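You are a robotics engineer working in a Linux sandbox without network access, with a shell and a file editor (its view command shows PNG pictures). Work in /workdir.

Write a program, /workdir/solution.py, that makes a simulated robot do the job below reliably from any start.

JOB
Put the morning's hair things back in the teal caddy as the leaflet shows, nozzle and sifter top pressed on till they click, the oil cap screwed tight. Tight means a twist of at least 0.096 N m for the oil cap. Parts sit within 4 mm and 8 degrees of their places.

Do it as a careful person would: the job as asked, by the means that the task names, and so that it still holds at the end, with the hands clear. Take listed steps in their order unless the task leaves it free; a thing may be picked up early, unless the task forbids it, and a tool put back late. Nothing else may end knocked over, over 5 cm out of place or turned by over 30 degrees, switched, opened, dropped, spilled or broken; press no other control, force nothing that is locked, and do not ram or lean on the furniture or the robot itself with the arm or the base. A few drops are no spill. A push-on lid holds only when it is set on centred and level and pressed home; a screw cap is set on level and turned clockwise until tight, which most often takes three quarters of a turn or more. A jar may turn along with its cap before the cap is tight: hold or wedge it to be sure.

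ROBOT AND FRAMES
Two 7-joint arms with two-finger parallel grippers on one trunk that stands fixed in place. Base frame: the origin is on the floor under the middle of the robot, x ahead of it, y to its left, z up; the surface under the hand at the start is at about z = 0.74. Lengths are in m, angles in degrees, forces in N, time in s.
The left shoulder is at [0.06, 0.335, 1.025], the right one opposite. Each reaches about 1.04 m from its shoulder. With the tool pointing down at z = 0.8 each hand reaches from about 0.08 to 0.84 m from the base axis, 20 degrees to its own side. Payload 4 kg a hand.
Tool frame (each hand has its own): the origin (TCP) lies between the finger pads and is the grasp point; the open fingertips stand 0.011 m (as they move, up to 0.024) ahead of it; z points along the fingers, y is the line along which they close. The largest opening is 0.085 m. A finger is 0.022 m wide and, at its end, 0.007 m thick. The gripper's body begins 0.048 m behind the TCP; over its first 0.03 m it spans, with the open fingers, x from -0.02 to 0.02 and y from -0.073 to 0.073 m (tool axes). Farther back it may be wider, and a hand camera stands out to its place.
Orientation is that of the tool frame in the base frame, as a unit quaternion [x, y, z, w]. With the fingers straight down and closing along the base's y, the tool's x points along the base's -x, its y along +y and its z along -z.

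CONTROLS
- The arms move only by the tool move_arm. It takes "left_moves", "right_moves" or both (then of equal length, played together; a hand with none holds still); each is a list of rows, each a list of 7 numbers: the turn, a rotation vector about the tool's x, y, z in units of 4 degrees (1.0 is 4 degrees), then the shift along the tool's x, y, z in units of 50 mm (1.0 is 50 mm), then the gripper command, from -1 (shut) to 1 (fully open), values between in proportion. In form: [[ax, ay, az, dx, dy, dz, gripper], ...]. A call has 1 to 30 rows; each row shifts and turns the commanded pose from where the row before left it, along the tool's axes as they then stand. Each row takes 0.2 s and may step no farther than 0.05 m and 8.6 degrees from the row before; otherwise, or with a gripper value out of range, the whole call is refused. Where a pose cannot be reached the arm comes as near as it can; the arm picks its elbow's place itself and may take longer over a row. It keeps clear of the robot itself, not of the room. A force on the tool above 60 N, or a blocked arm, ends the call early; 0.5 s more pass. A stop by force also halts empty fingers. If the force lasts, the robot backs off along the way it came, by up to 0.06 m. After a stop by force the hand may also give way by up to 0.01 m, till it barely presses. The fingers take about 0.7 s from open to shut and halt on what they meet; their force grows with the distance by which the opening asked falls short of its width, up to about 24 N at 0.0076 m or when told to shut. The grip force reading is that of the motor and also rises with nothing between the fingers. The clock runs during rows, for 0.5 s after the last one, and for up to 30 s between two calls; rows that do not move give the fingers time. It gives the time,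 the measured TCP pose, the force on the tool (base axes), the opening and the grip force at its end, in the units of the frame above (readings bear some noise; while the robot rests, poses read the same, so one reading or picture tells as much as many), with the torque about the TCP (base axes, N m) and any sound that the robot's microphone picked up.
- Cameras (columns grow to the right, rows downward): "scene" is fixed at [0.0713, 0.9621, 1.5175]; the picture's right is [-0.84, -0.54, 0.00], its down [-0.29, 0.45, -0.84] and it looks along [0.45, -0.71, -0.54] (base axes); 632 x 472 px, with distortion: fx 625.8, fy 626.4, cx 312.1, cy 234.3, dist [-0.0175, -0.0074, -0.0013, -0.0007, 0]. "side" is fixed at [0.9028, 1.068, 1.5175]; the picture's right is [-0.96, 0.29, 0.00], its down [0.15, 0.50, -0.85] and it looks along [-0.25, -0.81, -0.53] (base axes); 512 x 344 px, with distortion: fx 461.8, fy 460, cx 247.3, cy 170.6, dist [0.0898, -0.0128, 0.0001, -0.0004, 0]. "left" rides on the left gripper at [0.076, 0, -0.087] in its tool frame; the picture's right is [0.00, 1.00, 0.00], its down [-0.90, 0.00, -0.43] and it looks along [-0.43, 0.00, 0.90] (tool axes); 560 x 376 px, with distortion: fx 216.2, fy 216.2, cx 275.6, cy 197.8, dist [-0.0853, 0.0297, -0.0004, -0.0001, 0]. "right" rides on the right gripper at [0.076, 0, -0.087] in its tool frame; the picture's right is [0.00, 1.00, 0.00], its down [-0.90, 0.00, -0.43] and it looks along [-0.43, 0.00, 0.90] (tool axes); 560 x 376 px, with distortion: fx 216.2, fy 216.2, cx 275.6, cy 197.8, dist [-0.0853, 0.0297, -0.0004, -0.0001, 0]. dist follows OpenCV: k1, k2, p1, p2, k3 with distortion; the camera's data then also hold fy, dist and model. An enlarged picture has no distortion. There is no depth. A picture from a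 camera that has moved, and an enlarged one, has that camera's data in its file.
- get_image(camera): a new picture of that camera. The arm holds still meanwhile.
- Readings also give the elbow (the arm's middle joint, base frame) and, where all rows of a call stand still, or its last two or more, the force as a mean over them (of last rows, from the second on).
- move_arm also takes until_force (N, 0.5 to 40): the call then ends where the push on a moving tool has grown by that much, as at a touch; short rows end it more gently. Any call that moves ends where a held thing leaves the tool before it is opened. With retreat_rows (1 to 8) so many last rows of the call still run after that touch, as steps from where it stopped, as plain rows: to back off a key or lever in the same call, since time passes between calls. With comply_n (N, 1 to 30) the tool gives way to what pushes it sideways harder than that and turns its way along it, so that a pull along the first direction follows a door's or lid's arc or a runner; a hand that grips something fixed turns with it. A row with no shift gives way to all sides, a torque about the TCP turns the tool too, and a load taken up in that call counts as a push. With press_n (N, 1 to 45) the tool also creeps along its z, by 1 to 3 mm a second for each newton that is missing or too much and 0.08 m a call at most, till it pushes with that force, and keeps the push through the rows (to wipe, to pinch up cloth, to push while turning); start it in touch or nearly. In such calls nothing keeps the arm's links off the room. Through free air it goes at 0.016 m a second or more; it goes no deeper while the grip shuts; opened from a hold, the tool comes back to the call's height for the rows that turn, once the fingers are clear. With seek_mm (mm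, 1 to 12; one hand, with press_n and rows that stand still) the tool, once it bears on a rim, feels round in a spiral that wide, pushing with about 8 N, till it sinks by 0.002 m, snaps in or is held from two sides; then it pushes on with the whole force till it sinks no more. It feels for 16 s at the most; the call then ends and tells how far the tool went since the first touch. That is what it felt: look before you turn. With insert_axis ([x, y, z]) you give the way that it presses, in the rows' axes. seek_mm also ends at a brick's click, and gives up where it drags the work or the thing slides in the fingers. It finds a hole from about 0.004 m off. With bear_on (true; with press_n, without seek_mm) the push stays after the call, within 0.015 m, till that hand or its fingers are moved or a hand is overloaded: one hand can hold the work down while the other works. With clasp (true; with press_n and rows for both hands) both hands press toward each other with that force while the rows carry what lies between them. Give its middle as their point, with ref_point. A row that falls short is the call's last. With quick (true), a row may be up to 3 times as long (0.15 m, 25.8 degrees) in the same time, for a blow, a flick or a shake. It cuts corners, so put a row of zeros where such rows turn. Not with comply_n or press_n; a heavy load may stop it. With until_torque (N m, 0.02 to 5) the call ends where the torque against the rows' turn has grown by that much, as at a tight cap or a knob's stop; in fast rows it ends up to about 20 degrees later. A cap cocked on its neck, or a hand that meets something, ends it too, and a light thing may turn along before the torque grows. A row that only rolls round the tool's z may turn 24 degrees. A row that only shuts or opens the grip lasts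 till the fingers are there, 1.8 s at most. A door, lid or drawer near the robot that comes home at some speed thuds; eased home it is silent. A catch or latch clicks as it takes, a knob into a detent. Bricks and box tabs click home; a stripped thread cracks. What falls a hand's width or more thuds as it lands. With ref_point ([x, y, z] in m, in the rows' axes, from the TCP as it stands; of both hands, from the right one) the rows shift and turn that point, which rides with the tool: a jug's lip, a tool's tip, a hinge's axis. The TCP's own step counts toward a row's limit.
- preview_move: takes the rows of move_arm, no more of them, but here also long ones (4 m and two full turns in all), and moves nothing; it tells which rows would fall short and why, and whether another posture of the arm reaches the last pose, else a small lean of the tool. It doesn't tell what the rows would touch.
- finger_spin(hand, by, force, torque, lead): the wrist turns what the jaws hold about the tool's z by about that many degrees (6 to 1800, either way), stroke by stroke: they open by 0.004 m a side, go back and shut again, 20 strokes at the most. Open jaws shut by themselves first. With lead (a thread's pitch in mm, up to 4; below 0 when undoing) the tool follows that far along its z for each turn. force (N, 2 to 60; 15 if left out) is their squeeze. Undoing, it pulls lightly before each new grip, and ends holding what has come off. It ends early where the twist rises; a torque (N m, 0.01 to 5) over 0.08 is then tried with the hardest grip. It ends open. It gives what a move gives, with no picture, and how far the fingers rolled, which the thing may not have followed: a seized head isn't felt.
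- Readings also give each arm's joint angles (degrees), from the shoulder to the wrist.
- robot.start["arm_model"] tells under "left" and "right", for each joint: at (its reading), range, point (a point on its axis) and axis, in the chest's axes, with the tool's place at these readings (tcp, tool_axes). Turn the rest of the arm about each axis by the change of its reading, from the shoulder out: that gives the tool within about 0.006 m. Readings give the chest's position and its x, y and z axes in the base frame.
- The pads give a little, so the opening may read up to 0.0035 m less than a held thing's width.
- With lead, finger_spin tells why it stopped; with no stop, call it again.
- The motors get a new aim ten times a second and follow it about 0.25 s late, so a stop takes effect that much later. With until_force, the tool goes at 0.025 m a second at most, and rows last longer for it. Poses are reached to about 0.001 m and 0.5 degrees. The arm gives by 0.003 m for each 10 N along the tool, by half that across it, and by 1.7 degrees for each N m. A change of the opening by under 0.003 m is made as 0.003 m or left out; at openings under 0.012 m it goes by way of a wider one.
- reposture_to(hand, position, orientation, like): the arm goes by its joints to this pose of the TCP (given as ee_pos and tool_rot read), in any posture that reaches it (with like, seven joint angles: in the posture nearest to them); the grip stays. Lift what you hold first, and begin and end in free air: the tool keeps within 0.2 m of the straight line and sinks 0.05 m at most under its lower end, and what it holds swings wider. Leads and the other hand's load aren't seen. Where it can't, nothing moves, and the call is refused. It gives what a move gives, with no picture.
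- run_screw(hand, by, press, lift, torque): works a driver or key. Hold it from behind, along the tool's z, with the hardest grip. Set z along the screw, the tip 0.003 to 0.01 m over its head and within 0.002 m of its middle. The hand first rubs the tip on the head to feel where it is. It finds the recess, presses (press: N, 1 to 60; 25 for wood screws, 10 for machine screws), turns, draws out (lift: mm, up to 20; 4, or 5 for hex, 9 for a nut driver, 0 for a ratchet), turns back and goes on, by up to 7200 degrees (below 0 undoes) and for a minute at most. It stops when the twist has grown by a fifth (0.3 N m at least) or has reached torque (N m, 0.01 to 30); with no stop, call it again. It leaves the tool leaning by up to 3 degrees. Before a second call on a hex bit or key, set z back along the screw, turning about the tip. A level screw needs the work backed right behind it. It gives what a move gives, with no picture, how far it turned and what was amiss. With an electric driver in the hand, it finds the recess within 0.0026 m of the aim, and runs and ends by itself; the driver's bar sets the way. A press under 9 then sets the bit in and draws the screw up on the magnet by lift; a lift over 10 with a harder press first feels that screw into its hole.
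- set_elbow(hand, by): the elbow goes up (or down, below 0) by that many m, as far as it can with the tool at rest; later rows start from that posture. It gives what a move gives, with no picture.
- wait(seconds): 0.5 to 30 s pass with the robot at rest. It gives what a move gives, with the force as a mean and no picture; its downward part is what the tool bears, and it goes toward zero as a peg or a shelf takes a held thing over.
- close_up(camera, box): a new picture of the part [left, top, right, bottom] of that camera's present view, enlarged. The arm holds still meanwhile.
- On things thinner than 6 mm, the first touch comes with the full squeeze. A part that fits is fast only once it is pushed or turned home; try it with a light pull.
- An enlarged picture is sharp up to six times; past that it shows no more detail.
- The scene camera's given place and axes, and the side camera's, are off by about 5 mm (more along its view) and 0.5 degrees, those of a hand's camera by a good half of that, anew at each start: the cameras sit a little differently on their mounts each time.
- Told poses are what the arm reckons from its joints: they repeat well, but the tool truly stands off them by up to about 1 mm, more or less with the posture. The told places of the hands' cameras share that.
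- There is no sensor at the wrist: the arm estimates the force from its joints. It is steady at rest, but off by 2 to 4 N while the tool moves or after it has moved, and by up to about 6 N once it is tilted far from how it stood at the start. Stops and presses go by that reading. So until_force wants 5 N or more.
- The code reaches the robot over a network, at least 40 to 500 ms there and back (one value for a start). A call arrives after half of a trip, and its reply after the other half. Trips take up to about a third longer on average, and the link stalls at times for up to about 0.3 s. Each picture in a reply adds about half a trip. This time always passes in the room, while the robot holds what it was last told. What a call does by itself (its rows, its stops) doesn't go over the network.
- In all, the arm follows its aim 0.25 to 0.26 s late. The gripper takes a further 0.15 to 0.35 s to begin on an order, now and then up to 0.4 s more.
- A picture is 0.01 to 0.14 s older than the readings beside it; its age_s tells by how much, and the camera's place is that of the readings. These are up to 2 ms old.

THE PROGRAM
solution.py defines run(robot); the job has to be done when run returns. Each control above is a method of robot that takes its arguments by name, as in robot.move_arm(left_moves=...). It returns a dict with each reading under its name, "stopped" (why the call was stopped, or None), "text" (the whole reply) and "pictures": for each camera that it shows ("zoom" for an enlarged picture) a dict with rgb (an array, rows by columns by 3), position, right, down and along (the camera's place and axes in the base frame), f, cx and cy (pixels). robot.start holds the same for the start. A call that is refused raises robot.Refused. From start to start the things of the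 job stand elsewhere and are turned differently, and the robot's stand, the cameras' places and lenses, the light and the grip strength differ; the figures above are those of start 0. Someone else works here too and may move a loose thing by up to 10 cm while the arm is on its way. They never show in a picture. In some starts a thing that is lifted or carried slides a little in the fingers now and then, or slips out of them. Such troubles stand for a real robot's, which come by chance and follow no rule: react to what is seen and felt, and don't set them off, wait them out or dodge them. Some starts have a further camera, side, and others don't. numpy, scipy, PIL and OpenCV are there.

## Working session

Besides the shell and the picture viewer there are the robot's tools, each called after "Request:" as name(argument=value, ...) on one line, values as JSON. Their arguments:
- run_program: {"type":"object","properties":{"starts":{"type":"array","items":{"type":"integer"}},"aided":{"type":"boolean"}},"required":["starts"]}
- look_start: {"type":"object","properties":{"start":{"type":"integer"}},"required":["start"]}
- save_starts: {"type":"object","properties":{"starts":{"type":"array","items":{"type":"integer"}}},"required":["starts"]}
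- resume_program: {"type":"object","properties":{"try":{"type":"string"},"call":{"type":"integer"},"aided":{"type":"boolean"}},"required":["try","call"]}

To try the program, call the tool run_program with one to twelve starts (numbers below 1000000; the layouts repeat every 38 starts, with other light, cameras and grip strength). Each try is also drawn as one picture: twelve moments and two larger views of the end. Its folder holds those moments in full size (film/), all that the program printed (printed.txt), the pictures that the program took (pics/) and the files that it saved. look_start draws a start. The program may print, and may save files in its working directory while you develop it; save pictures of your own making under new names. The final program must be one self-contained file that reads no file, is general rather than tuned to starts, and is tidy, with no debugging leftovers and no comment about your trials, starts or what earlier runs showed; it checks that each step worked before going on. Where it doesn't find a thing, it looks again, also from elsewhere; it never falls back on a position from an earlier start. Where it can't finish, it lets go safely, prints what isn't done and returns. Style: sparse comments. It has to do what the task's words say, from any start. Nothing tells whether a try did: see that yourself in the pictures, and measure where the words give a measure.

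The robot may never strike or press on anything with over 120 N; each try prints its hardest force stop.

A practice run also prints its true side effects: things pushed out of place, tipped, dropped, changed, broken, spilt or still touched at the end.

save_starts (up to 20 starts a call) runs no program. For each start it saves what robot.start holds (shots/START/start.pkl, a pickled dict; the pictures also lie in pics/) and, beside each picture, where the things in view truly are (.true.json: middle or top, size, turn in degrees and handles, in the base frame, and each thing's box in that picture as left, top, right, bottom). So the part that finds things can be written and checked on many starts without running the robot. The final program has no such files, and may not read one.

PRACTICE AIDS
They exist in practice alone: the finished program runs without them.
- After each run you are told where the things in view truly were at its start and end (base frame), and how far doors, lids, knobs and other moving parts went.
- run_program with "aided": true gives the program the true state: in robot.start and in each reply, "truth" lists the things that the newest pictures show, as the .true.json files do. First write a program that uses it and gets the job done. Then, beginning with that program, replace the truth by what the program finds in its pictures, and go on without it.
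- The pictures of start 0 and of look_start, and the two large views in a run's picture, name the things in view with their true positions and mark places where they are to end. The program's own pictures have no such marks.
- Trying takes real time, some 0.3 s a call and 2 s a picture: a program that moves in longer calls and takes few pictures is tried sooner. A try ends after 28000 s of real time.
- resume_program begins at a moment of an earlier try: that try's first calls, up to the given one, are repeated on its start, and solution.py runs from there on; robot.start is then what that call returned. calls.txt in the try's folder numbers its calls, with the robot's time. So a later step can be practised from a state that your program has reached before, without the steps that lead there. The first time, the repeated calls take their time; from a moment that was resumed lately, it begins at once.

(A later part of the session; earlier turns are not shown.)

```bash
cd /workdir && cat src/e_plan.py
```

```text
# ---------------------------------------------------------------- planning

class Planner:
    """Knows what stands where, and chooses grips, viewpoints and paths that keep clear of it."""

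    def __init__(self, arms):
        self.arms, self.shunned = arms, []
        self.caddy, self.board, self.items = catalogue()
        self.surveyed, self.extent = False, np.array([[400, 0, 0], [600, 0, 0]])
        self.fences = self.stand_ins(740, -370, 2000) + [(pose(at=(700, 0, TABLE)), np.array([450, 900, 135]), 0)]

    def stand_ins(self, back, right, left):
        """Boxes for what surrounds the things: the leaning leaflet, the wall and the rollers."""
        leaflet = pose((0, 20, 0), (back, 0, TABLE)) @ pose(at=(100, 0, 140))
        wall = min(right - 100, -470, self.arms[1].pose[Y, 3] - 110)
        return [(leaflet, np.array([100, 1500, 145]), 0),
                (pose(at=(500, wall - 100, 1000)), np.array([1000, 100, 1000]), 0),
                (pose(at=(700, left + 300, TABLE)), np.array([250, 300, 64]), 0)]

    def fence_in(self, *things):
        """Take the table to be free as far out as these things stand."""
        points = np.vstack([self.extent, *(apply(thing.pose, thing.points) for thing in things)])
        self.surveyed, self.extent = True, np.array([points.min(0), points.max(0)])
        self.fences = self.stand_ins(points[:, X].max() + 10, points[:, Y].min(), points[:, Y].max() + 55)

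    def other(self, arm):
        return self.arms[arm is self.arms[0]]

    def ground(self, points):
        if self.board.local is None:
            return TABLE
        flat = np.concatenate([points[..., :2], np.full_like(points[..., 2:], TABLE)], -1)
        return TABLE + 6 * (box_distance(flat, self.board.boxes()[0]) < 6)

    def room(self, arm, centres, radii, skip=()):
        """Each sphere's distance from the things and the other arm, and its height over the table."""
        boxes = self.fences + [box for thing in (self.caddy, *self.items) if thing.local is not None
                               and thing is not arm.held and thing not in skip for box in thing.boxes()]
        gap = np.min([box_distance(centres, box) for box in boxes], 0)
        if self.other(arm) not in skip:
            others, sizes = self.other(arm).spheres(load=False)
            squares = np.sum(centres ** 2, -1)[..., None] + np.sum(others ** 2, -1) - 2 * centres @ others.T
            gap = np.minimum(gap, np.min(np.sqrt(np.abs(squares)) - sizes * 1.3, -1))
        return gap - radii, centres[..., Z] - radii - self.ground(centres)

    def rate(self, arm, tools, opening=None, skip=(), load=True, cost=0):
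        """Add the cost of each tool pose: infinite where it is out of reach or touches something."""
        cost = cost + np.zeros(len(tools))
        for failed in (tool for hand, tool in self.shunned if hand is arm):
            cost += 60 * np.exp(-np.dot((1 / 100, 1 / 20), apart(failed, tools)))
        open_ = np.flatnonzero(np.isfinite(cost))
        if len(open_):
            joints = arm.natural(tools[open_])
            cost[open_] += arm.strain(joints)
            joints, open_ = joints[np.isfinite(cost[open_])], open_[np.isfinite(cost[open_])]
        if len(open_):
            gap, height = (values.min(-1) for values in
                           self.room(arm, *arm.spheres(joints, opening, tools[open_], load), skip))
            cost[open_] += np.where((gap > 2) & (height > 0.4), (np.maximum(0, 25 - gap) / 7) ** 2, np.inf)
        return cost

    def rate_grips(self, arm, thing, tools, grips, lift, cost):
        """The cost of gripping at these poses, of backing off from them and of lifting straight up."""
        skip = thing, self.other(arm), *(item for item in self.items if item.base is thing or item is thing.parent)
        return np.max([self.rate(arm, poses, grips.width + 2 * PLAY, skip, False, cost) for poses in (
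            tools, tools @ along(Z, -grips.back), along(Z, lift) @ tools)], 0)

    def rate_pick(self, arm, thing, T):
        grips = thing.grips_at(T)
        tools = T @ grips.poses
        steep = np.where(tools[:, Z, Z] < -0.78, grips.cost + (tools[:, Z, Y] / 0.1) ** 2, np.inf)
        return self.rate_grips(arm, thing, tools, grips, self.lift(thing, T), steep)

    def lift(self, thing, T):
        return 25 + thing.depth * (norm(T[:3, 3] - thing.seat[:3, 3]) < thing.depth + 10)

    def rate_place(self, arm, thing):
        """For each top grip, the cost of the best way to bring the thing to its seat."""
        grips = thing.top
        cost = self.rate_grips(arm, thing, thing.seat @ grips.poses, grips, thing.depth + HOVER, grips.cost)
        alike = (grips.pitch[:, None] == grips.pitch) & ((grips.spin[:, None] - grips.spin) % thing.symmetry == 0)
        return np.where(alike, cost, np.inf).min(1)

    def choose_pick(self, thing, T, places=None):
        """The hand and grip that get the thing home most easily: at once, by a handover, or by setting it down."""
        places = places or {arm: self.rate_place(arm, thing) for arm in self.arms}
        grips, options = thing.grips_at(T), []
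        for arm in self.arms:
            onward = places[arm] if grips is thing.top else places[self.other(arm)].min()
            cost = self.rate_pick(arm, thing, T) + np.minimum(onward if thing.facing_known else np.inf, DETOUR)
            cost += np.abs(np.nan_to_num(arm.natural(T @ grips.poses)[:, 6]) - arm.joints[6]) / 150
            options.append((cost.min() - arm.side * T[Y, 3] / 150, arm, cost.argmin()))
        cost, arm, k = min(options, key=lambda option: option[0])
        return cost, arm, grips, grips.poses[k]

    def choose_seat(self, arm, thing):
        """The turn on its seat with which the held thing is best brought home, or None."""
        spins = np.arange(0, 360, thing.symmetry)
        tools = thing.seat @ about(Z, spins) @ inv(thing.local)
        cost = self.rate_grips(arm, thing, tools, thing.top, thing.depth + HOVER, 0)
        cost += np.abs(np.nan_to_num(arm.natural(tools)[:, 6]) - arm.joints[6]) / 100
        return spins[cost.argmin()] if np.isfinite(cost.min()) else None

    def choose_stand(self, arm, thing, rest, fall):
        """Where and how turned to set the held thing down, so that it is easy to go on from there."""
        x, y = grid(np.arange(400, 640, 30), np.arange(-300, 360, 30))
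        spots = pose(at=np.c_[x, y, np.zeros(len(x))])
        spots = spots[np.argsort(np.hypot(x - 470, y - np.clip(self.caddy.pose[Y, 3], -50, 100)))]
        places, options = {hand: self.rate_place(hand, thing) for hand in self.arms}, []
        for spin in np.arange(0, 360, 30):
            poses = spots @ about(Z, spin) @ rest
            skin = apply(poses, thing.skin)
            free = self.room(arm, skin, 0, [self.other(arm)])[0].min(1) > 30
            free &= box_distance(skin, self.board.boxes()[0]).min(1) > 20
            poses = poses[free & (skin[..., X].min(1) > 335)][:20]
            tools = along(Z, fall) @ poses @ inv(thing.local)
            cost = self.rate_grips(arm, thing, tools, arm.grips, 25, np.arange(len(poses)) / 4)
            if np.isfinite(cost).any():
                T = poses[cost.argmin()]
                options.append((cost.min() + min(self.choose_pick(thing, T, places)[0], 3 * DETOUR), T))
        if not options:
            raise Trouble(f'there is no room to set the {thing.name} down')
        return min(options, key=lambda option: option[0])[1]

    def choose_handover(self, giver, thing):
        """The giver's pose and the taker's grip for passing the thing from a side grip to a top grip, or None."""
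        taker, grips = self.other(giver), thing.top
        hand, holding = hand_spheres(grips.width + 2 * PLAY), hand_spheres(giver.opening)
        gaps = norm(apply(thing.local @ grips.poses, hand[:, :3])[:, :, None] - holding[:, :3], axis=-1)
        gaps = (gaps - hand[:, 3, None] - holding[:, 3]).min((1, 2))
        onward = self.rate_place(taker, thing) + np.where(gaps > 1, (np.maximum(0, 12 - gaps) / 3) ** 2, np.inf)
        tilt, heading, roll, x, y, z = grid((30, 50, 70, 90), (50, 90, 130), range(0, 360, 20),
                                            (450, 530), (-90, 0, 90), (860, 920, 1000))
        tools = pose(at=np.c_[x, y, z]) @ about(Z, -giver.side * heading) @ about(Y, 180 - tilt) @ about(Z, roll)
        # A low place well over the table is best, in case the thing slips.
        nearest = apply(tools @ thing.local, thing.skin)[..., X].min(1)
        own = self.rate(giver, tools, skip=[taker], cost=(z - 860) / 30 + np.maximum(0, 460 - nearest) / 30)
        own = self.rate(giver, tools @ along(Z, -120), 85, [taker], False, own)
        options = []
        for k in np.argsort(onward)[:6]:
            takes = tools @ thing.local @ grips.poses[k]
            cost = own + onward[k]
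            for back in (0, grips.back):
                cost = self.rate(taker, takes @ along(Z, -back), 85, [thing, giver], False, cost)
            options.append((cost.min(), tools[cost.argmin()], grips.poses[k]))
        cost, tool, grip = min(options, key=lambda option: option[0])
        return (tool, grip) if np.isfinite(cost) else None

    def choose_view(self, arm, point, distance, liking):
        """A tool pose from which the camera sees the point. liking: a cost from the rays and the joint angles."""
        spin, pitch, ahead, aside, farther = grid(np.arange(0, 360, 20), (-25, 0, 25), (2, 16), (-30, 0, 30), (1, 1.3, 1.7))
        tools = about(Z, spin) @ about(Y, 180 + pitch)
        rays = np.c_[-np.tan(np.radians(ahead)), np.tan(np.radians(aside)), np.ones(len(spin))]
        rays = (tools[:, :3, :3] @ rays[..., None])[..., 0] / norm(rays, axis=1, keepdims=True)
        tools[:, :3, 3] = point - distance * farther[:, None] * rays - tools[:, :3, :3] @ arm.lens[:3, 3]
        joints = np.nan_to_num(arm.natural(tools))
        cost = liking(rays, joints) + 8 * (farther - 1) + np.abs(joints - arm.joints).max(1) / 100
        cost = self.rate(arm, tools, cost=cost + 10 * (tools[:, X, 3] < 300))
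        return cost.min(), tools[cost.argmin()]

    def choose_arc(self, thing):
        """The hand, its first grip and the angle for the longest easy clockwise stroke about the thing's axis."""
        grips, options = thing.top, []
        for arm in self.arms:
            tools = thing.seat @ grips.poses
            cost, rolls = self.rate_grips(arm, thing, tools, grips, 0, grips.cost), arm.natural(tools)[:, 6]
            for pitch in np.unique(grips.pitch):
                ring = np.flatnonzero(grips.pitch == pitch)[::-1]
                for first, length in zip(*grid(range(len(ring)), range(4, 15))):
                    arc = np.take(ring, range(first, first + length), mode='wrap')
                    if np.abs(np.diff(rolls[arc])).max() < 60:
                        options.append((cost[arc].max() + 100 / length, arm, arc))
        cost, arm, arc = min(options, key=lambda option: option[0], default=(np.inf, None, None))
        if np.isinf(cost):
            raise Trouble(f'neither hand can turn the {thing.name}')
        return arm, grips.poses[arc[0]], 15 * (len(arc) - 1)

    def route(self, arm, goal, opening):
        """Joint angles, row by row, for a way up, across and down to the goal."""
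        def raised(tool, height, reach):
            tool = along(Z, max(0, height - tool[Z, 3])) @ tool
            wrist = apply(tool, [arm.wrist])[0] - arm.shoulder
            beyond = 1 - np.sqrt(max(reach ** 2 - wrist[Z] ** 2, 200 ** 2)) / norm(wrist[:2])
            return pose(at=-max(0, beyond) * wrist * [1, 1, 0]) @ tool

        distance, angle = apart(arm.aim, goal)
        near = distance < 130 and angle < 30
        level = min(max(arm.aim[Z, 3], goal[Z, 3]), 960) if near or arm.held else 905
        best = -np.inf, None
        for rise, reach in [(-400, 800)] * int(near or arm.held is not None) + [(r, 722) for r in (0, 30, 60, 100, 150)] + [
                (r, reach) for reach in (650, 560) for r in (0, 50, 100, 160, 220)]:
            stops = arm.natural(np.array([arm.aim, raised(arm.aim, level + rise, reach),
                                          raised(goal, level + rise, reach), goal]))
            stops[0] = np.where(np.isnan(stops[0]), arm.joints, stops[0])
            if np.isnan(stops).any():
                continue
            for k, like in (0, arm.joints), (1, stops[0]), (2, stops[3]):
                stops[k, 6] = like[6] + wrap(stops[k, 6] - like[6])
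            joints = self.sampled(arm, stops, 20, 5)
            tools = arm.forward(joints)[0]
            gap = np.minimum(*self.room(arm, *arm.spheres(joints, max(arm.opening, opening))))
            gone = np.r_[0, np.cumsum(np.dot((1, 2), apart(tools[:-1], tools[1:])))][:, None]
            needed = np.minimum(np.minimum(gap[0] + gone / 4, gap[-1] + (gone[-1] - gone) / 4), 25) - 3
            margin = min(np.min(gap - needed), -10 if np.isinf(arm.strain(stops[1:3])).any() else np.inf)
            if margin > best[0]:
                best = margin, stops
            if best[0] > 0:
                break
        if best[0] < -14:
            raise Trouble(f'there is no clear way for the {arm.name} hand')
        return self.sampled(arm, best[1], 30 if arm.held else 42, 7.6)

    @staticmethod
    def sampled(arm, stops, stride, turn):
        """Evenly spaced postures from stop to stop."""
        path = [stops[:1]]
        for a, b in zip(stops, stops[1:]):
            shares = np.linspace(0, 1, 13)
            tools = arm.forward(a + np.outer(shares, b - a))[0]
            distance, angle = apart(tools[:-1], tools[1:])
            gone = np.r_[0, np.cumsum(np.maximum(distance / stride, angle / turn))]
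            marks = np.linspace(0, gone[-1], int(gone[-1] + 0.95) + 1)[1:]
            path.append(a + np.outer(np.interp(marks, gone, shares), b - a))
        return np.vstack(path)
```

```bash
cd /workdir && wc src/f_job.py && head -c 28000 src/f_job.py
```

```text
  719  4044 36423 src/f_job.py


# ---------------------------------------------------------------- the job

class Job(Planner):
    def __init__(self, robot):
        super().__init__([Arm(robot, 'left'), Arm(robot, 'right')])
        self.robot = robot
        pictures = robot.start['pictures']
        self.fixed = [name for name in pictures if name not in ('left', 'right')]
        self.first = {name: View(picture, Camera(0.5 if name in self.fixed else 0.15), self.spheres())
                      for name, picture in pictures.items()}
        for arm in self.arms:
            arm.lens = inv(arm.pose) @ self.first[arm.name].told
        self.views = list(self.first.values())

    def spheres(self):
        centres, radii = zip(*(arm.spheres(load=False) for arm in self.arms))
        return np.vstack(centres), np.hstack(radii)

    def around(self, thing):
        return [(other, other.pose) for other in (self.caddy, *self.items)
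                if other is not thing and other.local is not None]

    # Moving about

    def travel(self, arm, goal, opening=None):
        """Go to a pose through free air, with the other arm out of the way."""
        self.park(self.other(arm))
        self.drive(arm, goal, opening)

    def park(self, arm):
        if arm.away > 20:
            joints = arm.natural(pose((0, 180, 0), arm.home))
            joints[6] = np.clip(arm.joints[6], -120, 120)
            self.drive(arm, arm.forward(joints)[0])

    def drive(self, arm, goal, opening=None):
        opening = arm.asked if opening is None else min(opening, 85)
        try:
            for _ in range(3):
                planned, arm.asked = self.route(arm, goal, opening), opening
                if self.play(arm, planned[1:]):
                    break
                arm.raise_elbow()
            arm.go(goal, 2.5)
        except Trouble:
            self.shunned.append((arm, goal))
            raise
        if abs(arm.opening - opening) > 3 and not arm.held:
            arm.grip(opening)

    def play(self, arm, planned):
        """Follow a route, lifting the elbow where it would stray; returns whether all of it was in reach."""
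        least = 0
        while len(planned):
            tools, pivots, _ = arm.forward(planned)
            joints = arm.follow(tools)
            links = self.room(arm, *arm.spheres(joints))[0][:, -14:].min(1)
            drift = norm(arm.forward(joints)[1][:, 3] - pivots[:, 3], axis=1)
            fine = (drift < 70) | ((drift < 125) & (links > 25) & np.isfinite(arm.strain(joints)))
            count = len(tools) if fine.all() else max(fine.argmin(), least)
            if least and links[:count].min() < min(0, links[0] - 5):
                arm.untwist()
                return False
            if count:
                arm.move(tools[:count])
                if arm.stopped:
                    raise Trouble(f'the {arm.name} arm was stopped on its way')
                if arm.fell_short:
                    return False
            planned, least = planned[count:], 5
            if len(planned):
                arm.raise_elbow()
        return True

    # Looking

    def look(self, name, points=None):
        """A picture from a camera, enlarged to the given points if there are any."""
        first, arm = self.first[name], next((arm for arm in self.arms if arm.name == name), None)
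        if points is None:
            picture = self.robot.get_image(camera=name)['pictures'][name]
        else:
            lens = copy(first)
            lens.told = arm.pose @ arm.lens if arm else first.told
            pixels = np.clip(lens.project(points), 0, lens.size)
            half = lens.size * np.clip(np.max(np.ptp(pixels, axis=0) / lens.size) * 0.55, 0.11, 0.5)
            centre = np.clip((pixels.min(0) + pixels.max(0)) / 2, half, lens.size - half)
            box = [int(value) for value in (*centre - half, *centre + half)]
            picture = self.robot.close_up(camera=name, box=box)['pictures']['zoom']
        if arm:
            arm.pose = from_axes([picture[key] for key in ('right', 'down', 'along')], picture['position']) @ inv(arm.lens)
        return View(picture, first.camera, self.spheres())

    def look_at(self, name, thing, margin=12):
        points = apply(thing.pose, thing.skin if thing in self.items else thing.points)
        return self.look(name, np.vstack([points + way * margin for way in (*np.eye(3), *-np.eye(3))]))

    def look_from(self, point, distance, liking=lambda rays, joints: 0, arms=None):
        """Bring a hand's camera to bear on a point; returns that hand."""
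        options = [(*self.choose_view(arm, point, distance, liking), arm) for arm in arms or self.arms if not arm.held]
        cost, tool, arm = min(options, key=lambda option: option[0] - option[2].side * point[Y] / 100)
        if np.isinf(cost):
            raise Trouble('no camera can be brought to bear')
        self.travel(arm, tool, 85)
        return arm

    def sweep(self, point):
        """Enlarged pictures of the table around a point."""
        arm = self.look_from(point, 380)
        return [self.look(arm.name), self.look(arm.name, point + 170 * np.vstack([np.eye(3)[:2], -np.eye(3)[:2]]))]

    def search(self, thing, views, near=None):
        """Find a thing in these pictures, or else in new ones from all over the table."""
        spots = [np.array([x, y, TABLE]) for x in (450, 720) for y in (-400, -130, 130, 400)]
        near = self.caddy.centre if near is None and thing is not self.caddy else near
        if near is not None:
            spots = [np.r_[near[:2], TABLE]] + sorted(spots, key=lambda point: norm(point - near))
        for point in spots + [None]:
            score, T = spot(views, thing, self.possible(thing))
            if score > (0.3 if point is not None else 0.2):
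                self.found(thing, T)
                return views
            if point is not None:
                thing.lost, views = True, views + self.sweep(point)
        raise Trouble(f'the {thing.name} was not found')

    def found(self, thing, T):
        if thing is self.caddy and thing.local is not None and T[:3, X] @ thing.pose[:3, X] < 0:
            T = T @ about(Z, 180)
        thing.base, thing.local, thing.lost = None, T, False
        if thing in self.items:
            thing.facing_known = not thing.printed

    def possible(self, thing):
        def allowed(T):
            centre = (T @ thing.middle)[:3, 3]
            taken = any(norm(centre - other.centre) < 18 for other, _ in self.around(thing) if not other.lost)
            if self.board.local is not None and thing in self.items:
                beyond = min(box_distance(np.r_[centre[:2], TABLE + 3], under.boxes()[0])
                             for under in (self.board, self.caddy))
                raised = apply(T, thing.points)[:, Z].min() > TABLE + 3
                taken |= beyond > 8 if raised else beyond < -2 and thing.colour is not None
            return on_table(T) and not taken and (centre[X] < self.extent[1, X] + 110 or not self.surveyed)
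        return allowed

    def calibrate(self):
        """Find the caddy, and by looking at it from several sides, how each camera sits on its mount."""
        caddy = self.caddy
        self.views = self.search(caddy, self.views)
        close = []
        for arm in sorted(self.arms, key=lambda arm: arm.side * caddy.pose[Y, 3]):
            for k, roll in enumerate(np.sign(arm.joints[6]) * np.array([125, 45, -45, -125])):
                self.look_from(caddy.centre, 330, lambda rays, joints: ((joints[:, 6] - roll) / 25) ** 2 + sum(
                    3 * np.exp(-angle_between(rays, caddy.centre - view.eye) / 20)
                    for view in close if view.camera is self.first[arm.name].camera), [arm])
                self.views.append(self.look(arm.name))
                close.append(self.look_at(arm.name, caddy, 8))
        for arm in self.arms:
            self.park(arm)
        close += [self.look_at(name, caddy, 40) for name in self.fixed]
        start = climb(self.views, caddy, caddy.pose)[1]
        trials = [[fit([view], caddy, climb([view], caddy, start @ about(Z, flip))[1], (5, 5, 2, 0.4, 0.4, 2))
                   for view in close] for flip in (0, 180)]
        matches = np.array([[edge_match([view], caddy, T) for view, T in zip(close, poses)] for poses in trials])
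        flip = matches.sum(1).argmax()
        corners = np.transpose(grid((-120, 0, 120), (-70, 70), (14, 50)))
        seen = [(view, view.project(apply(T, corners))) for view, T, match in zip(close, trials[flip], matches[flip])
                if match > 0.6 * np.median(matches[flip])]

        def misses(x):
            caddy.pose = start @ about(Z, 180 * flip) @ pose((0, 0, x[2]), (x[0], x[1], 0))
            for first, error in zip(self.first.values(), x[3:].reshape(-1, 6)):
                first.camera.mount = pose(0.35 * error[:3], 3.5 * error[3:])
            return np.r_[x[3:], np.ravel([(view.project(apply(caddy.pose, corners)) - pixels)
                                          / view.scale(caddy.centre) for view, pixels in seen])]

        misses(least_squares(misses, np.zeros(3 + 6 * len(self.first)), loss='soft_l1').x)

    def survey(self):
        for y in (-230, 280):
            self.views += self.sweep(np.array([620, y, TABLE]))
        for thing in self.board, *self.items:
            self.views = self.search(thing, self.views)
        self.fence_in(self.caddy, self.board, *self.items)

    def notice(self, views):
        """Catch up with loose things that are no longer where they were."""
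        for thing in self.caddy, *self.items:
            if thing.base is None and sum(evidence(view, thing, thing.pose)[1] for view in views) > 0.4:
                old, allowed = support(views, thing, thing.pose), self.possible(thing)
                if old < 0.25:
                    score, T = spot(views, thing, lambda T: allowed(T) and norm(T[:3, 3] - thing.pose[:3, 3]) < 140)
                    if score > max(0.33, old + 0.2) and norm((T @ thing.middle)[:3, 3] - thing.centre) > 20:
                        self.found(thing, T)

    def find_again(self, thing):
        near = thing.centre
        views = self.sweep(np.r_[near[:2], TABLE]) + [self.look(name) for name in self.fixed]
        if thing is self.caddy:
            self.search(thing, views, near)
            self.measure_caddy()
            return
        if norm((near - thing.seat[:3, 3])[:2]) < 30:
            thing.pose = pose(at=thing.seat[:3, 3]) @ upright(thing.pose * [1, 1, 1, 0])
            if self.height_in_seat(thing, [self.look_at(name, thing, 20) for name in self.watchers()], 0.5) is not None:
                self.settle(thing)
                return
        self.search(thing, views, near)

    def watchers(self):
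        """The fixed cameras, and that of the hand that has last been sent out."""
        return [max(self.arms, key=lambda arm: arm.away).name, *self.fixed]

    def measure(self, thing, views):
        """Fit the thing to close pictures, trying the other ways in which it may rest there unless it fits well."""
        others = self.around(thing)

        def fitted(T):
            turn = 12 if thing.step else 3 * (thing.grips_at(T) is thing.side) + 0.01
            trials = [(T, (3, 3, 0.4, 0.15, 0.15, turn), 0), (T, (3, 3, 3, 3, 3, turn), 0.1)]
            T = best_fit(views, thing, trials, pose(at=(T @ thing.middle)[:3, 3]), others)
            return min(edge_match([view], thing, T, others) for view in views), T

        colour, T = climb(views, thing, thing.pose)
        match, T = fitted(T)
        place = pose(at=(*thing.centre[:2], apply(thing.pose, thing.points)[:, Z].min() - TABLE))
        rivals = []
        if thing.step == 360:
            heading = np.degrees(np.arctan2(-T[X, Z], T[Y, Z]))
            rivals += [place @ about(Z, heading + way) @ rests[0] for rests in thing.rests for way in (0, 180)]
        if match < 0.7 and colour < 0.8:
            rivals += [place @ rest for rests in thing.rests[:2] for rest in rests[::4]]
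        for score, rival in sorted((climb(views, thing, rival) for rival in rivals), key=lambda pair: -pair[0])[:3]:
            better, rival = fitted(rival) if score > colour - 0.1 else (0, None)
            if better > match + 0.08:
                alike = rival @ about(Z, np.arange(0, 360, thing.step or 5))
                angles = apart(T, alike)[1]
                match, T = better, alike[angles.argmin()]
                thing.facing_known &= angles.min() < 15 or not thing.printed
        colour = support(views, thing, T)
        if colour < 0.2 or match < (0.25 if colour > 0.55 else 0.4):
            thing.lost = True
            raise Trouble(f'the {thing.name} is not where it was thought to be')
        thing.pose = T

    def read_label(self, bottle, views):
        """Turn the bottle's frame so that its labels are on its front and back."""
        x, z = np.meshgrid(np.arange(-12, 12.5), np.arange(37, 71))
        votes = 0
        for view, quarter in product(views, range(4)):
            T = bottle.pose @ about(Z, 90 * quarter)
            points = apply(T, np.c_[x.ravel(), np.full(x.size, -20.2), z.ravel()])
            facing = np.cos(np.radians(angle_between(-T[:3, Y], view.eye - points.mean(0))))
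            seen = view.visible(points, self.around(bottle))
            if facing > 0.25 and seen.mean() > 0.6 and view.scale(bottle.centre) > 1.5:
                green = view.at(view.smooth, view.project(points))[:, 1].reshape(x.shape)
                detail = np.abs(green - cv2.GaussianBlur(green, (0, 0), 3)).ravel()[seen].mean()
                votes += (-1) ** quarter * facing * np.clip(np.log(detail / 0.035), -1, 1)
        bottle.pose = bottle.pose @ about(Z, 90 * (votes < 0))
        bottle.facing_known = abs(votes) > 0.2

    def read_print(self, shaker, views):
        """Turn the shaker's frame so that its flower is at the front, or else its least seen side."""
        angles = np.arange(0, 360, 2)
        spin, z = grid(angles, np.arange(57, 77.5))
        outward = np.c_[np.sin(np.radians(spin)), -np.cos(np.radians(spin)), np.zeros(len(z))]
        points = apply(shaker.pose, 21 * outward + np.outer(z, (0, 0, 1)))
        ink, weight = np.zeros((2, len(z)))
        for view in views:
            facing = np.cos(np.radians(angle_between(outward @ shaker.pose[:3, :3].T, view.eye - points)))
            seen = (facing > 0.2) & view.visible(points, self.around(shaker))
            red, green, _ = (view.at(view.rgb, view.project(points)) / view.camera.white + 10).T
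            share = seen * (facing - 0.2) * min(view.scale(shaker.centre), 2) ** 2
            ink, weight = ink + share * np.clip((red / green - 1.12) / 0.12, 0, 1), weight + share
        ink, weight = (values.reshape(len(angles), -1).mean(1) for values in (ink / (weight + 0.005), weight))
        peak = angles[gaussian_filter1d(ink, 6, mode='wrap').argmax()]
        offsets = wrap(angles - peak)
        near = np.abs(offsets) < 29
        found = ink[near].mean() > 0.2
        shaker.facing_known = found and weight[near].min() > 0.25
        turn = (peak + np.average(offsets[near], weights=ink[near]) if found
                else angles[gaussian_filter1d(weight, 15, mode='wrap').argmin()])
        shaker.pose = shaker.pose @ about(Z, turn)

    def find_front(self, thing):
        """Look at a printed thing from the side until its print has been read."""
        read, views = self.read_label if thing.step else self.read_print, []
        if not thing.placed:
            read(thing, [self.look_at(name, thing, 20) for name in self.fixed])
        for _ in range(4):
            fronts = -(thing.pose @ about(Z, np.arange(0, 360, thing.step or 360)))[:, :3, Y]
            arm = self.look_from(thing.centre, 210, lambda rays, joints: (
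                25 * np.maximum((rays @ fronts.T).min(1) + 0.6, 0)
                + sum(6 * np.exp(-angle_between(rays, thing.centre - view.eye) / 20) for view in views)))
            before = thing.centre
            if not thing.placed:
                self.notice([self.look(arm.name), self.look('scene')])
            views = views * int(norm(thing.centre - before) < 5) + [self.look_at(arm.name, thing, 20)]
            if thing.placed:
                thing.pose = fit(views[-1:], thing, thing.pose, (1, 1, 0.5, 0.2, 0.2, 1), others=self.around(thing))
            else:
                self.measure(thing, views[-2:])
            read(thing, views)
            if thing.facing_known:
                return

    def measure_turn(self, thing):
        """Find how a thing is turned in its seat by looking down along it."""
        top = (thing.pose @ along(Z, thing.height))[:3, 3]
        arm = self.look_from(top, 170, lambda rays, joints: angle_between(rays, [0, 0, -1]) / 3)
        views = [self.look_at(name, thing) for name in (arm.name, *self.fixed)]
        thing.pose = fit(views, thing, thing.pose, (0.7, 0.7, 0.5, 0.7, 0.7, 6), thing.pose, self.around(thing))

    def views_of_held(self, arm, view=None):
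        return [view or self.look_at(arm.name, arm.held)] + [self.look_at(name, arm.held, 35) for name in self.fixed]

    def measure_held(self, arm, views):
        """Fit the held thing between the pads; returns how far it has slid, which the pictures must show clearly."""
        thing, others, before = arm.held, self.around(arm.held), arm.held.pose
        down = arm.pose[:3, Y] * arm.pose[Z, Y] - [0, 0, 1]
        sunk = max(pose(at=np.outer(range(0, 32, 2), down)) @ before,
                   key=lambda T: edge_match(views, thing, T, others, slack=1))
        trials = [(T, (s, 0.4, s, 0.4, s, 0.6), handicap)
                  for T, s, handicap in ((before, 1, 0), (before, 4, 0.05), (sunk, 2, 0.1))]
        thing.pose = best_fit(views, thing, trials, arm.pose, others)
        return norm((thing.pose @ inv(before) @ arm.pose - arm.pose)[:3, 3])

    def measure_caddy(self):
        """Follow the caddy if it has been pushed a little; returns the pictures."""
        caddy = self.caddy
        views = [self.look_at(name, caddy, 110) for name in self.watchers()]
        trials = [(caddy.pose, (s, s, 0.3, 0.01, 0.01, s / 2), handicap) for s, handicap in ((2, 0), (7, 0.03))]
        caddy.pose = best_fit(views, caddy, trials, others=self.around(caddy))
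        return views

    def measure_seat(self, thing, views):
        """Fit the caddy to the first of these close pictures, and the thing's parent in it to all of them."""
        caddy, parent = self.caddy, thing.parent
        caddy.pose = fit(views[:1], caddy, caddy.pose, (2, 2, 0.6, 0.05, 0.05, 0.3), thing.seat, self.around(caddy))
        if edge_match(views[:1], caddy, caddy.pose, self.around(caddy)) < 0.3:
            caddy.lost = True
            raise Trouble('the caddy is not where it was')
        if parent is not caddy:
            T = upright(parent.pose)
            parent.pose = fit(views, parent, T, (0.6, 0.6, 0.2, 0.15, 0.15, 1), T, self.around(parent))

    # Handling

    def inspect(self, thing):
        """Look closely from above and from the hand's place before the grip; returns the hand and its grip."""
        views = []
        for _ in range(5):
            if not views and not thing.facing_known:
                self.find_front(thing)
            cost, arm, grips, grip = self.choose_pick(thing, thing.pose)
            if np.isinf(cost):
                self.fence_in(thing)
                raise Trouble(f'neither hand can get at the {thing.name}')
            hover, opening = thing.pose @ grip @ along(Z, -grips.back), grips.width + 2 * PLAY
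            if not views:
                shifts = np.array([(-65, 0, -30), (-45, 55, -30), (-45, -55, -30), (0, 75, -20), (0, -75, -20),
                                   (-65, 0, -70), (0, 75, -70), (0, -75, -70), (60, 0, -20), (0, 0, -60), (0, 0, 0)])
                tools = hover @ pose(at=shifts)
                self.travel(arm, tools[self.rate(arm, tools, 85, [self.other(arm)], cost=np.arange(11)).argmin()], 85)
                before = thing.pose
                self.notice([self.look(arm.name), self.look('scene')])
                if thing.pose is before:
                    views = [self.look_at(arm.name, thing, 22)]
                    self.measure(thing, views)
                continue
            self.travel(arm, hover, max(opening, 70))
            views = views[:1] + [self.look_at(arm.name, thing)]
            before = thing.pose
            self.measure(thing, views)
            # The same grip serves if the thing's frame has only been turned by the measurement.
            tools = thing.pose @ grips.poses
            distance, angle = apart(before @ grip, tools)
            k = np.argmin(distance + angle)
            if grips is thing.grips_at(thing.pose) and distance[k] + angle[k] < 30:
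                cost = self.rate_pick(arm, thing, thing.pose)
                if np.isfinite(cost[k]):
                    return arm, grips, grips.poses[k]
        raise Trouble(f'no good grip on the {thing.name} was found')

    def close_on(self, arm, thing, grips, grip):
        tool = thing.pose @ grip
        arm.asked = grips.width + 2 * PLAY
        arm.move([tool @ along(Z, -grips.back + 8)])
        arm.go(tool @ along(Z, -grips.back + 12), 0.8)
        if arm.feel(tool) > 3:
            raise Trouble(f'the fingers met something on their way to the {thing.name}')
        arm.grip(0)
        if abs(arm.opening - grips.width) > 4:
            thing.lost = not thing.placed
            raise Trouble(f'the fingers did not close on the {thing.name}')
        arm.grips, arm.width = grips, arm.opening

    def take(self, arm, thing):
        """From now on the thing rides between the pads, which have centred it."""
        thing.ride_on(arm)
        arm.held = thing
        thing.local = along(Y, -apply(thing.local, [(0, 0, np.clip(inv(thing.local)[Z, 3], 0, thing.height))])[0, Y]) @ thing.local

    def pick(self, thing):
        arm, grips, grip = self.inspect(thing)
        lift = self.lift(thing, thing.pose)
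        self.close_on(arm, thing, grips, grip)
        self.take(arm, thing)
        gripped = arm.aim
        arm.move(along(Z, [4, lift]) @ gripped, 15)
        if self.measure_held(arm, self.views_of_held(arm)) > 8:
            arm.feel(gripped, 6)
            self.release(arm)
            thing.lost = True
            raise Trouble(f'the {thing.name} slid in the fingers')

    def release(self, arm):
        width, back = arm.grips.width, arm.grips.back
        if arm.held:
            arm.let_go()
        arm.grip(width + 2 * PLAY)
        arm.move([arm.aim @ along(Z, -8), arm.aim @ along(Z, -back)], 25)

    def set_down(self, arm):
        thing = arm.held
        self.measure_held(arm, self.views_of_held(arm))
        # Of the ways in which it can rest, take the one that keeps the tool most nearly upright.
        rests = np.vstack([rests[0] @ about(Z, np.arange(0, 360, thing.step or 5)) for rests in thing.rests])
        rest = rests[(rests @ inv(thing.local))[:, Z, Z].argmin()]
        # Where the fingers stand out below it, it has to fall the last bit.
        hand = hand_spheres(arm.opening)
        fall = max(0, TABLE + 2 - np.min(apply(rest @ inv(thing.local), hand[:, :3])[:, Z] - hand[:, 3]))
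        T = self.choose_stand(arm, thing, rest, fall)
        self.travel(arm, along(Z, 25 + fall) @ T @ inv(thing.local))
        self.measure_held(arm, self.views_of_held(arm))
        arm.feel(along(Z, fall or -3) @ T @ inv(thing.local), 6)
        self.release(arm)
        thing.pose = T

    def hand_over(self, giver, tool, grip):
        thing, taker = giver.held, self.other(giver)
        self.travel(giver, tool)
        views = self.views_of_held(giver)
        self.measure_held(giver, views)
        self.drive(taker, thing.pose @ grip @ along(Z, -thing.top.back), max(thing.top.width + 2 * PLAY, 50))
        views = [views[0], self.look_at(taker.name, thing)]
        thing.pose = best_fit(views, thing, [(thing.pose, (1.5, 1.5, 1.5, 0.7, 0.7, 0.7), 0),
                                             (thing.pose, (3, 3, 3, 3, 3, 8), 0.15)])
        if edge_match(views[1:], thing, thing.pose) < 0.25:
            thing.lost = True
            raise Trouble(f'the {thing.name} is not held as it was thought to be')
        self.close_on(taker, thing, thing.top, grip)
        giver.held = None
        self.take(taker, thing)
        giver.grip(giver.grips.width + 40)
        giver.move([giver.aim @ along(Z, -70)], 25)
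        taker.rest()
        taker.check_hold()
        views = [self.look_at(arm.name, thing) for arm in (giver, taker)]
        thing.pose = fit(views, thing, thing.pose, (2, 0.7, 2, 1, 2, 1), taker.pose)
        giver.move([giver.aim @ along(Z, -50)], 25)
        self.park(giver)

    def insert(self, arm, spin):
        thing = arm.held

        def tool(height):
            return along(Z, height) @ upright(thing.seat) @ about(Z, spin) @ inv(thing.local)

        self.travel(arm, tool(thing.depth + HOVER))
        for height in HOVER, 8:
            arm.go(tool(thing.depth + height))
            mouth = apply(thing.seat, np.transpose(grid((-45, 45), (-45, 45), (thing.snug,))))
            foot = apply(thing.pose, thing.skin[thing.skin[:, Z] < 90])
            views = self.views_of_held(arm, self.look(arm.name, np.vstack([mouth, foot])))
            self.measure_seat(thing, views)
            self.measure_held(arm, views)
        arm.heard = ''
        if not self.lower(arm, tool(0)):
            arm.move([tool(thing.depth + HOVER)], 15)
            raise Trouble(f'the {thing.name} did not go in')
        height = max(thing.pose[Z, 3] - thing.seat[Z, 3], 0) if thing.joint and not arm.clicked else 0
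        self.release(arm)
        thing.pose = upright(thing.seat) @ about(Z, spin) @ along(Z, height)
        self.settle(thing)
        thing.fast |= thing.joint == 'click' and arm.clicked
        self.check_seated(arm, thing)

    @staticmethod
    def lower(arm, tool):
        """Bring the held thing down on its seat, where the tool will be at this pose; returns whether it went in."""
        thing = arm.held

        def short():
            return arm.pose[Z, 3] - tool[Z, 3]

        # A screw cap that catches on the nozzle is tried a little to each side; the rest feel round on the rim.
        asides = [about(Z, a) @ along(X, r) @ about(Z, -a) for r in (1.3, 2.6) for a in range(0, 360, 60)]
        for aside in [np.eye(4)] + asides * (thing.joint == 'screw'):
            arm.go(aside @ along(Z, thing.snug + 4) @ tool, 0.5)
            arm.feel(aside @ along(Z, -2) @ tool, 7, 6)
            if short() < thing.snug - 3:
                break
        if thing.joint == 'click':
            if not arm.clicked:
                arm.press(26, 3 * (short() > 4))
            return arm.clicked or short() < thing.snug - 2
        if short() > 4 and thing.joint is None:
            arm.press(10, 3)
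        for _ in range(3):
            if 4 < short() < thing.snug - 3:
                arm.feel(along(Z, -short() - 2) @ arm.aim, 10, 6)
        return short() < (thing.snug - 3 if thing.joint else 4)

    @staticmethod
    def settle(thing):
        thing.ride_on(thing.parent)
        thing.lost, thing.placed, thing.fast = False, True, thing.joint is None

    def height_in_seat(self, thing, views, least):
        """How far over its seat the thing is, or None if the pictures do not show it there."""
        others = self.around(thing)
        T = fit(views, thing, thing.pose, (0.7, 0.7, 3 if thing.joint else 1, 0.7, 0.7, 1.5), thing.pose, others)
        shown = max(edge_match([view], thing, T, others) for view in views) > least
        return T[Z, 3] - thing.seat[Z, 3] if shown and norm((T - thing.seat)[:2, 3]) < 4 else None

    def check_seated(self, arm, thing):
        views = [self.look_at(arm.name, thing, 20)]
        height = self.height_in_seat(thing, views, 0.4)
        if height is None:
            height = 
```

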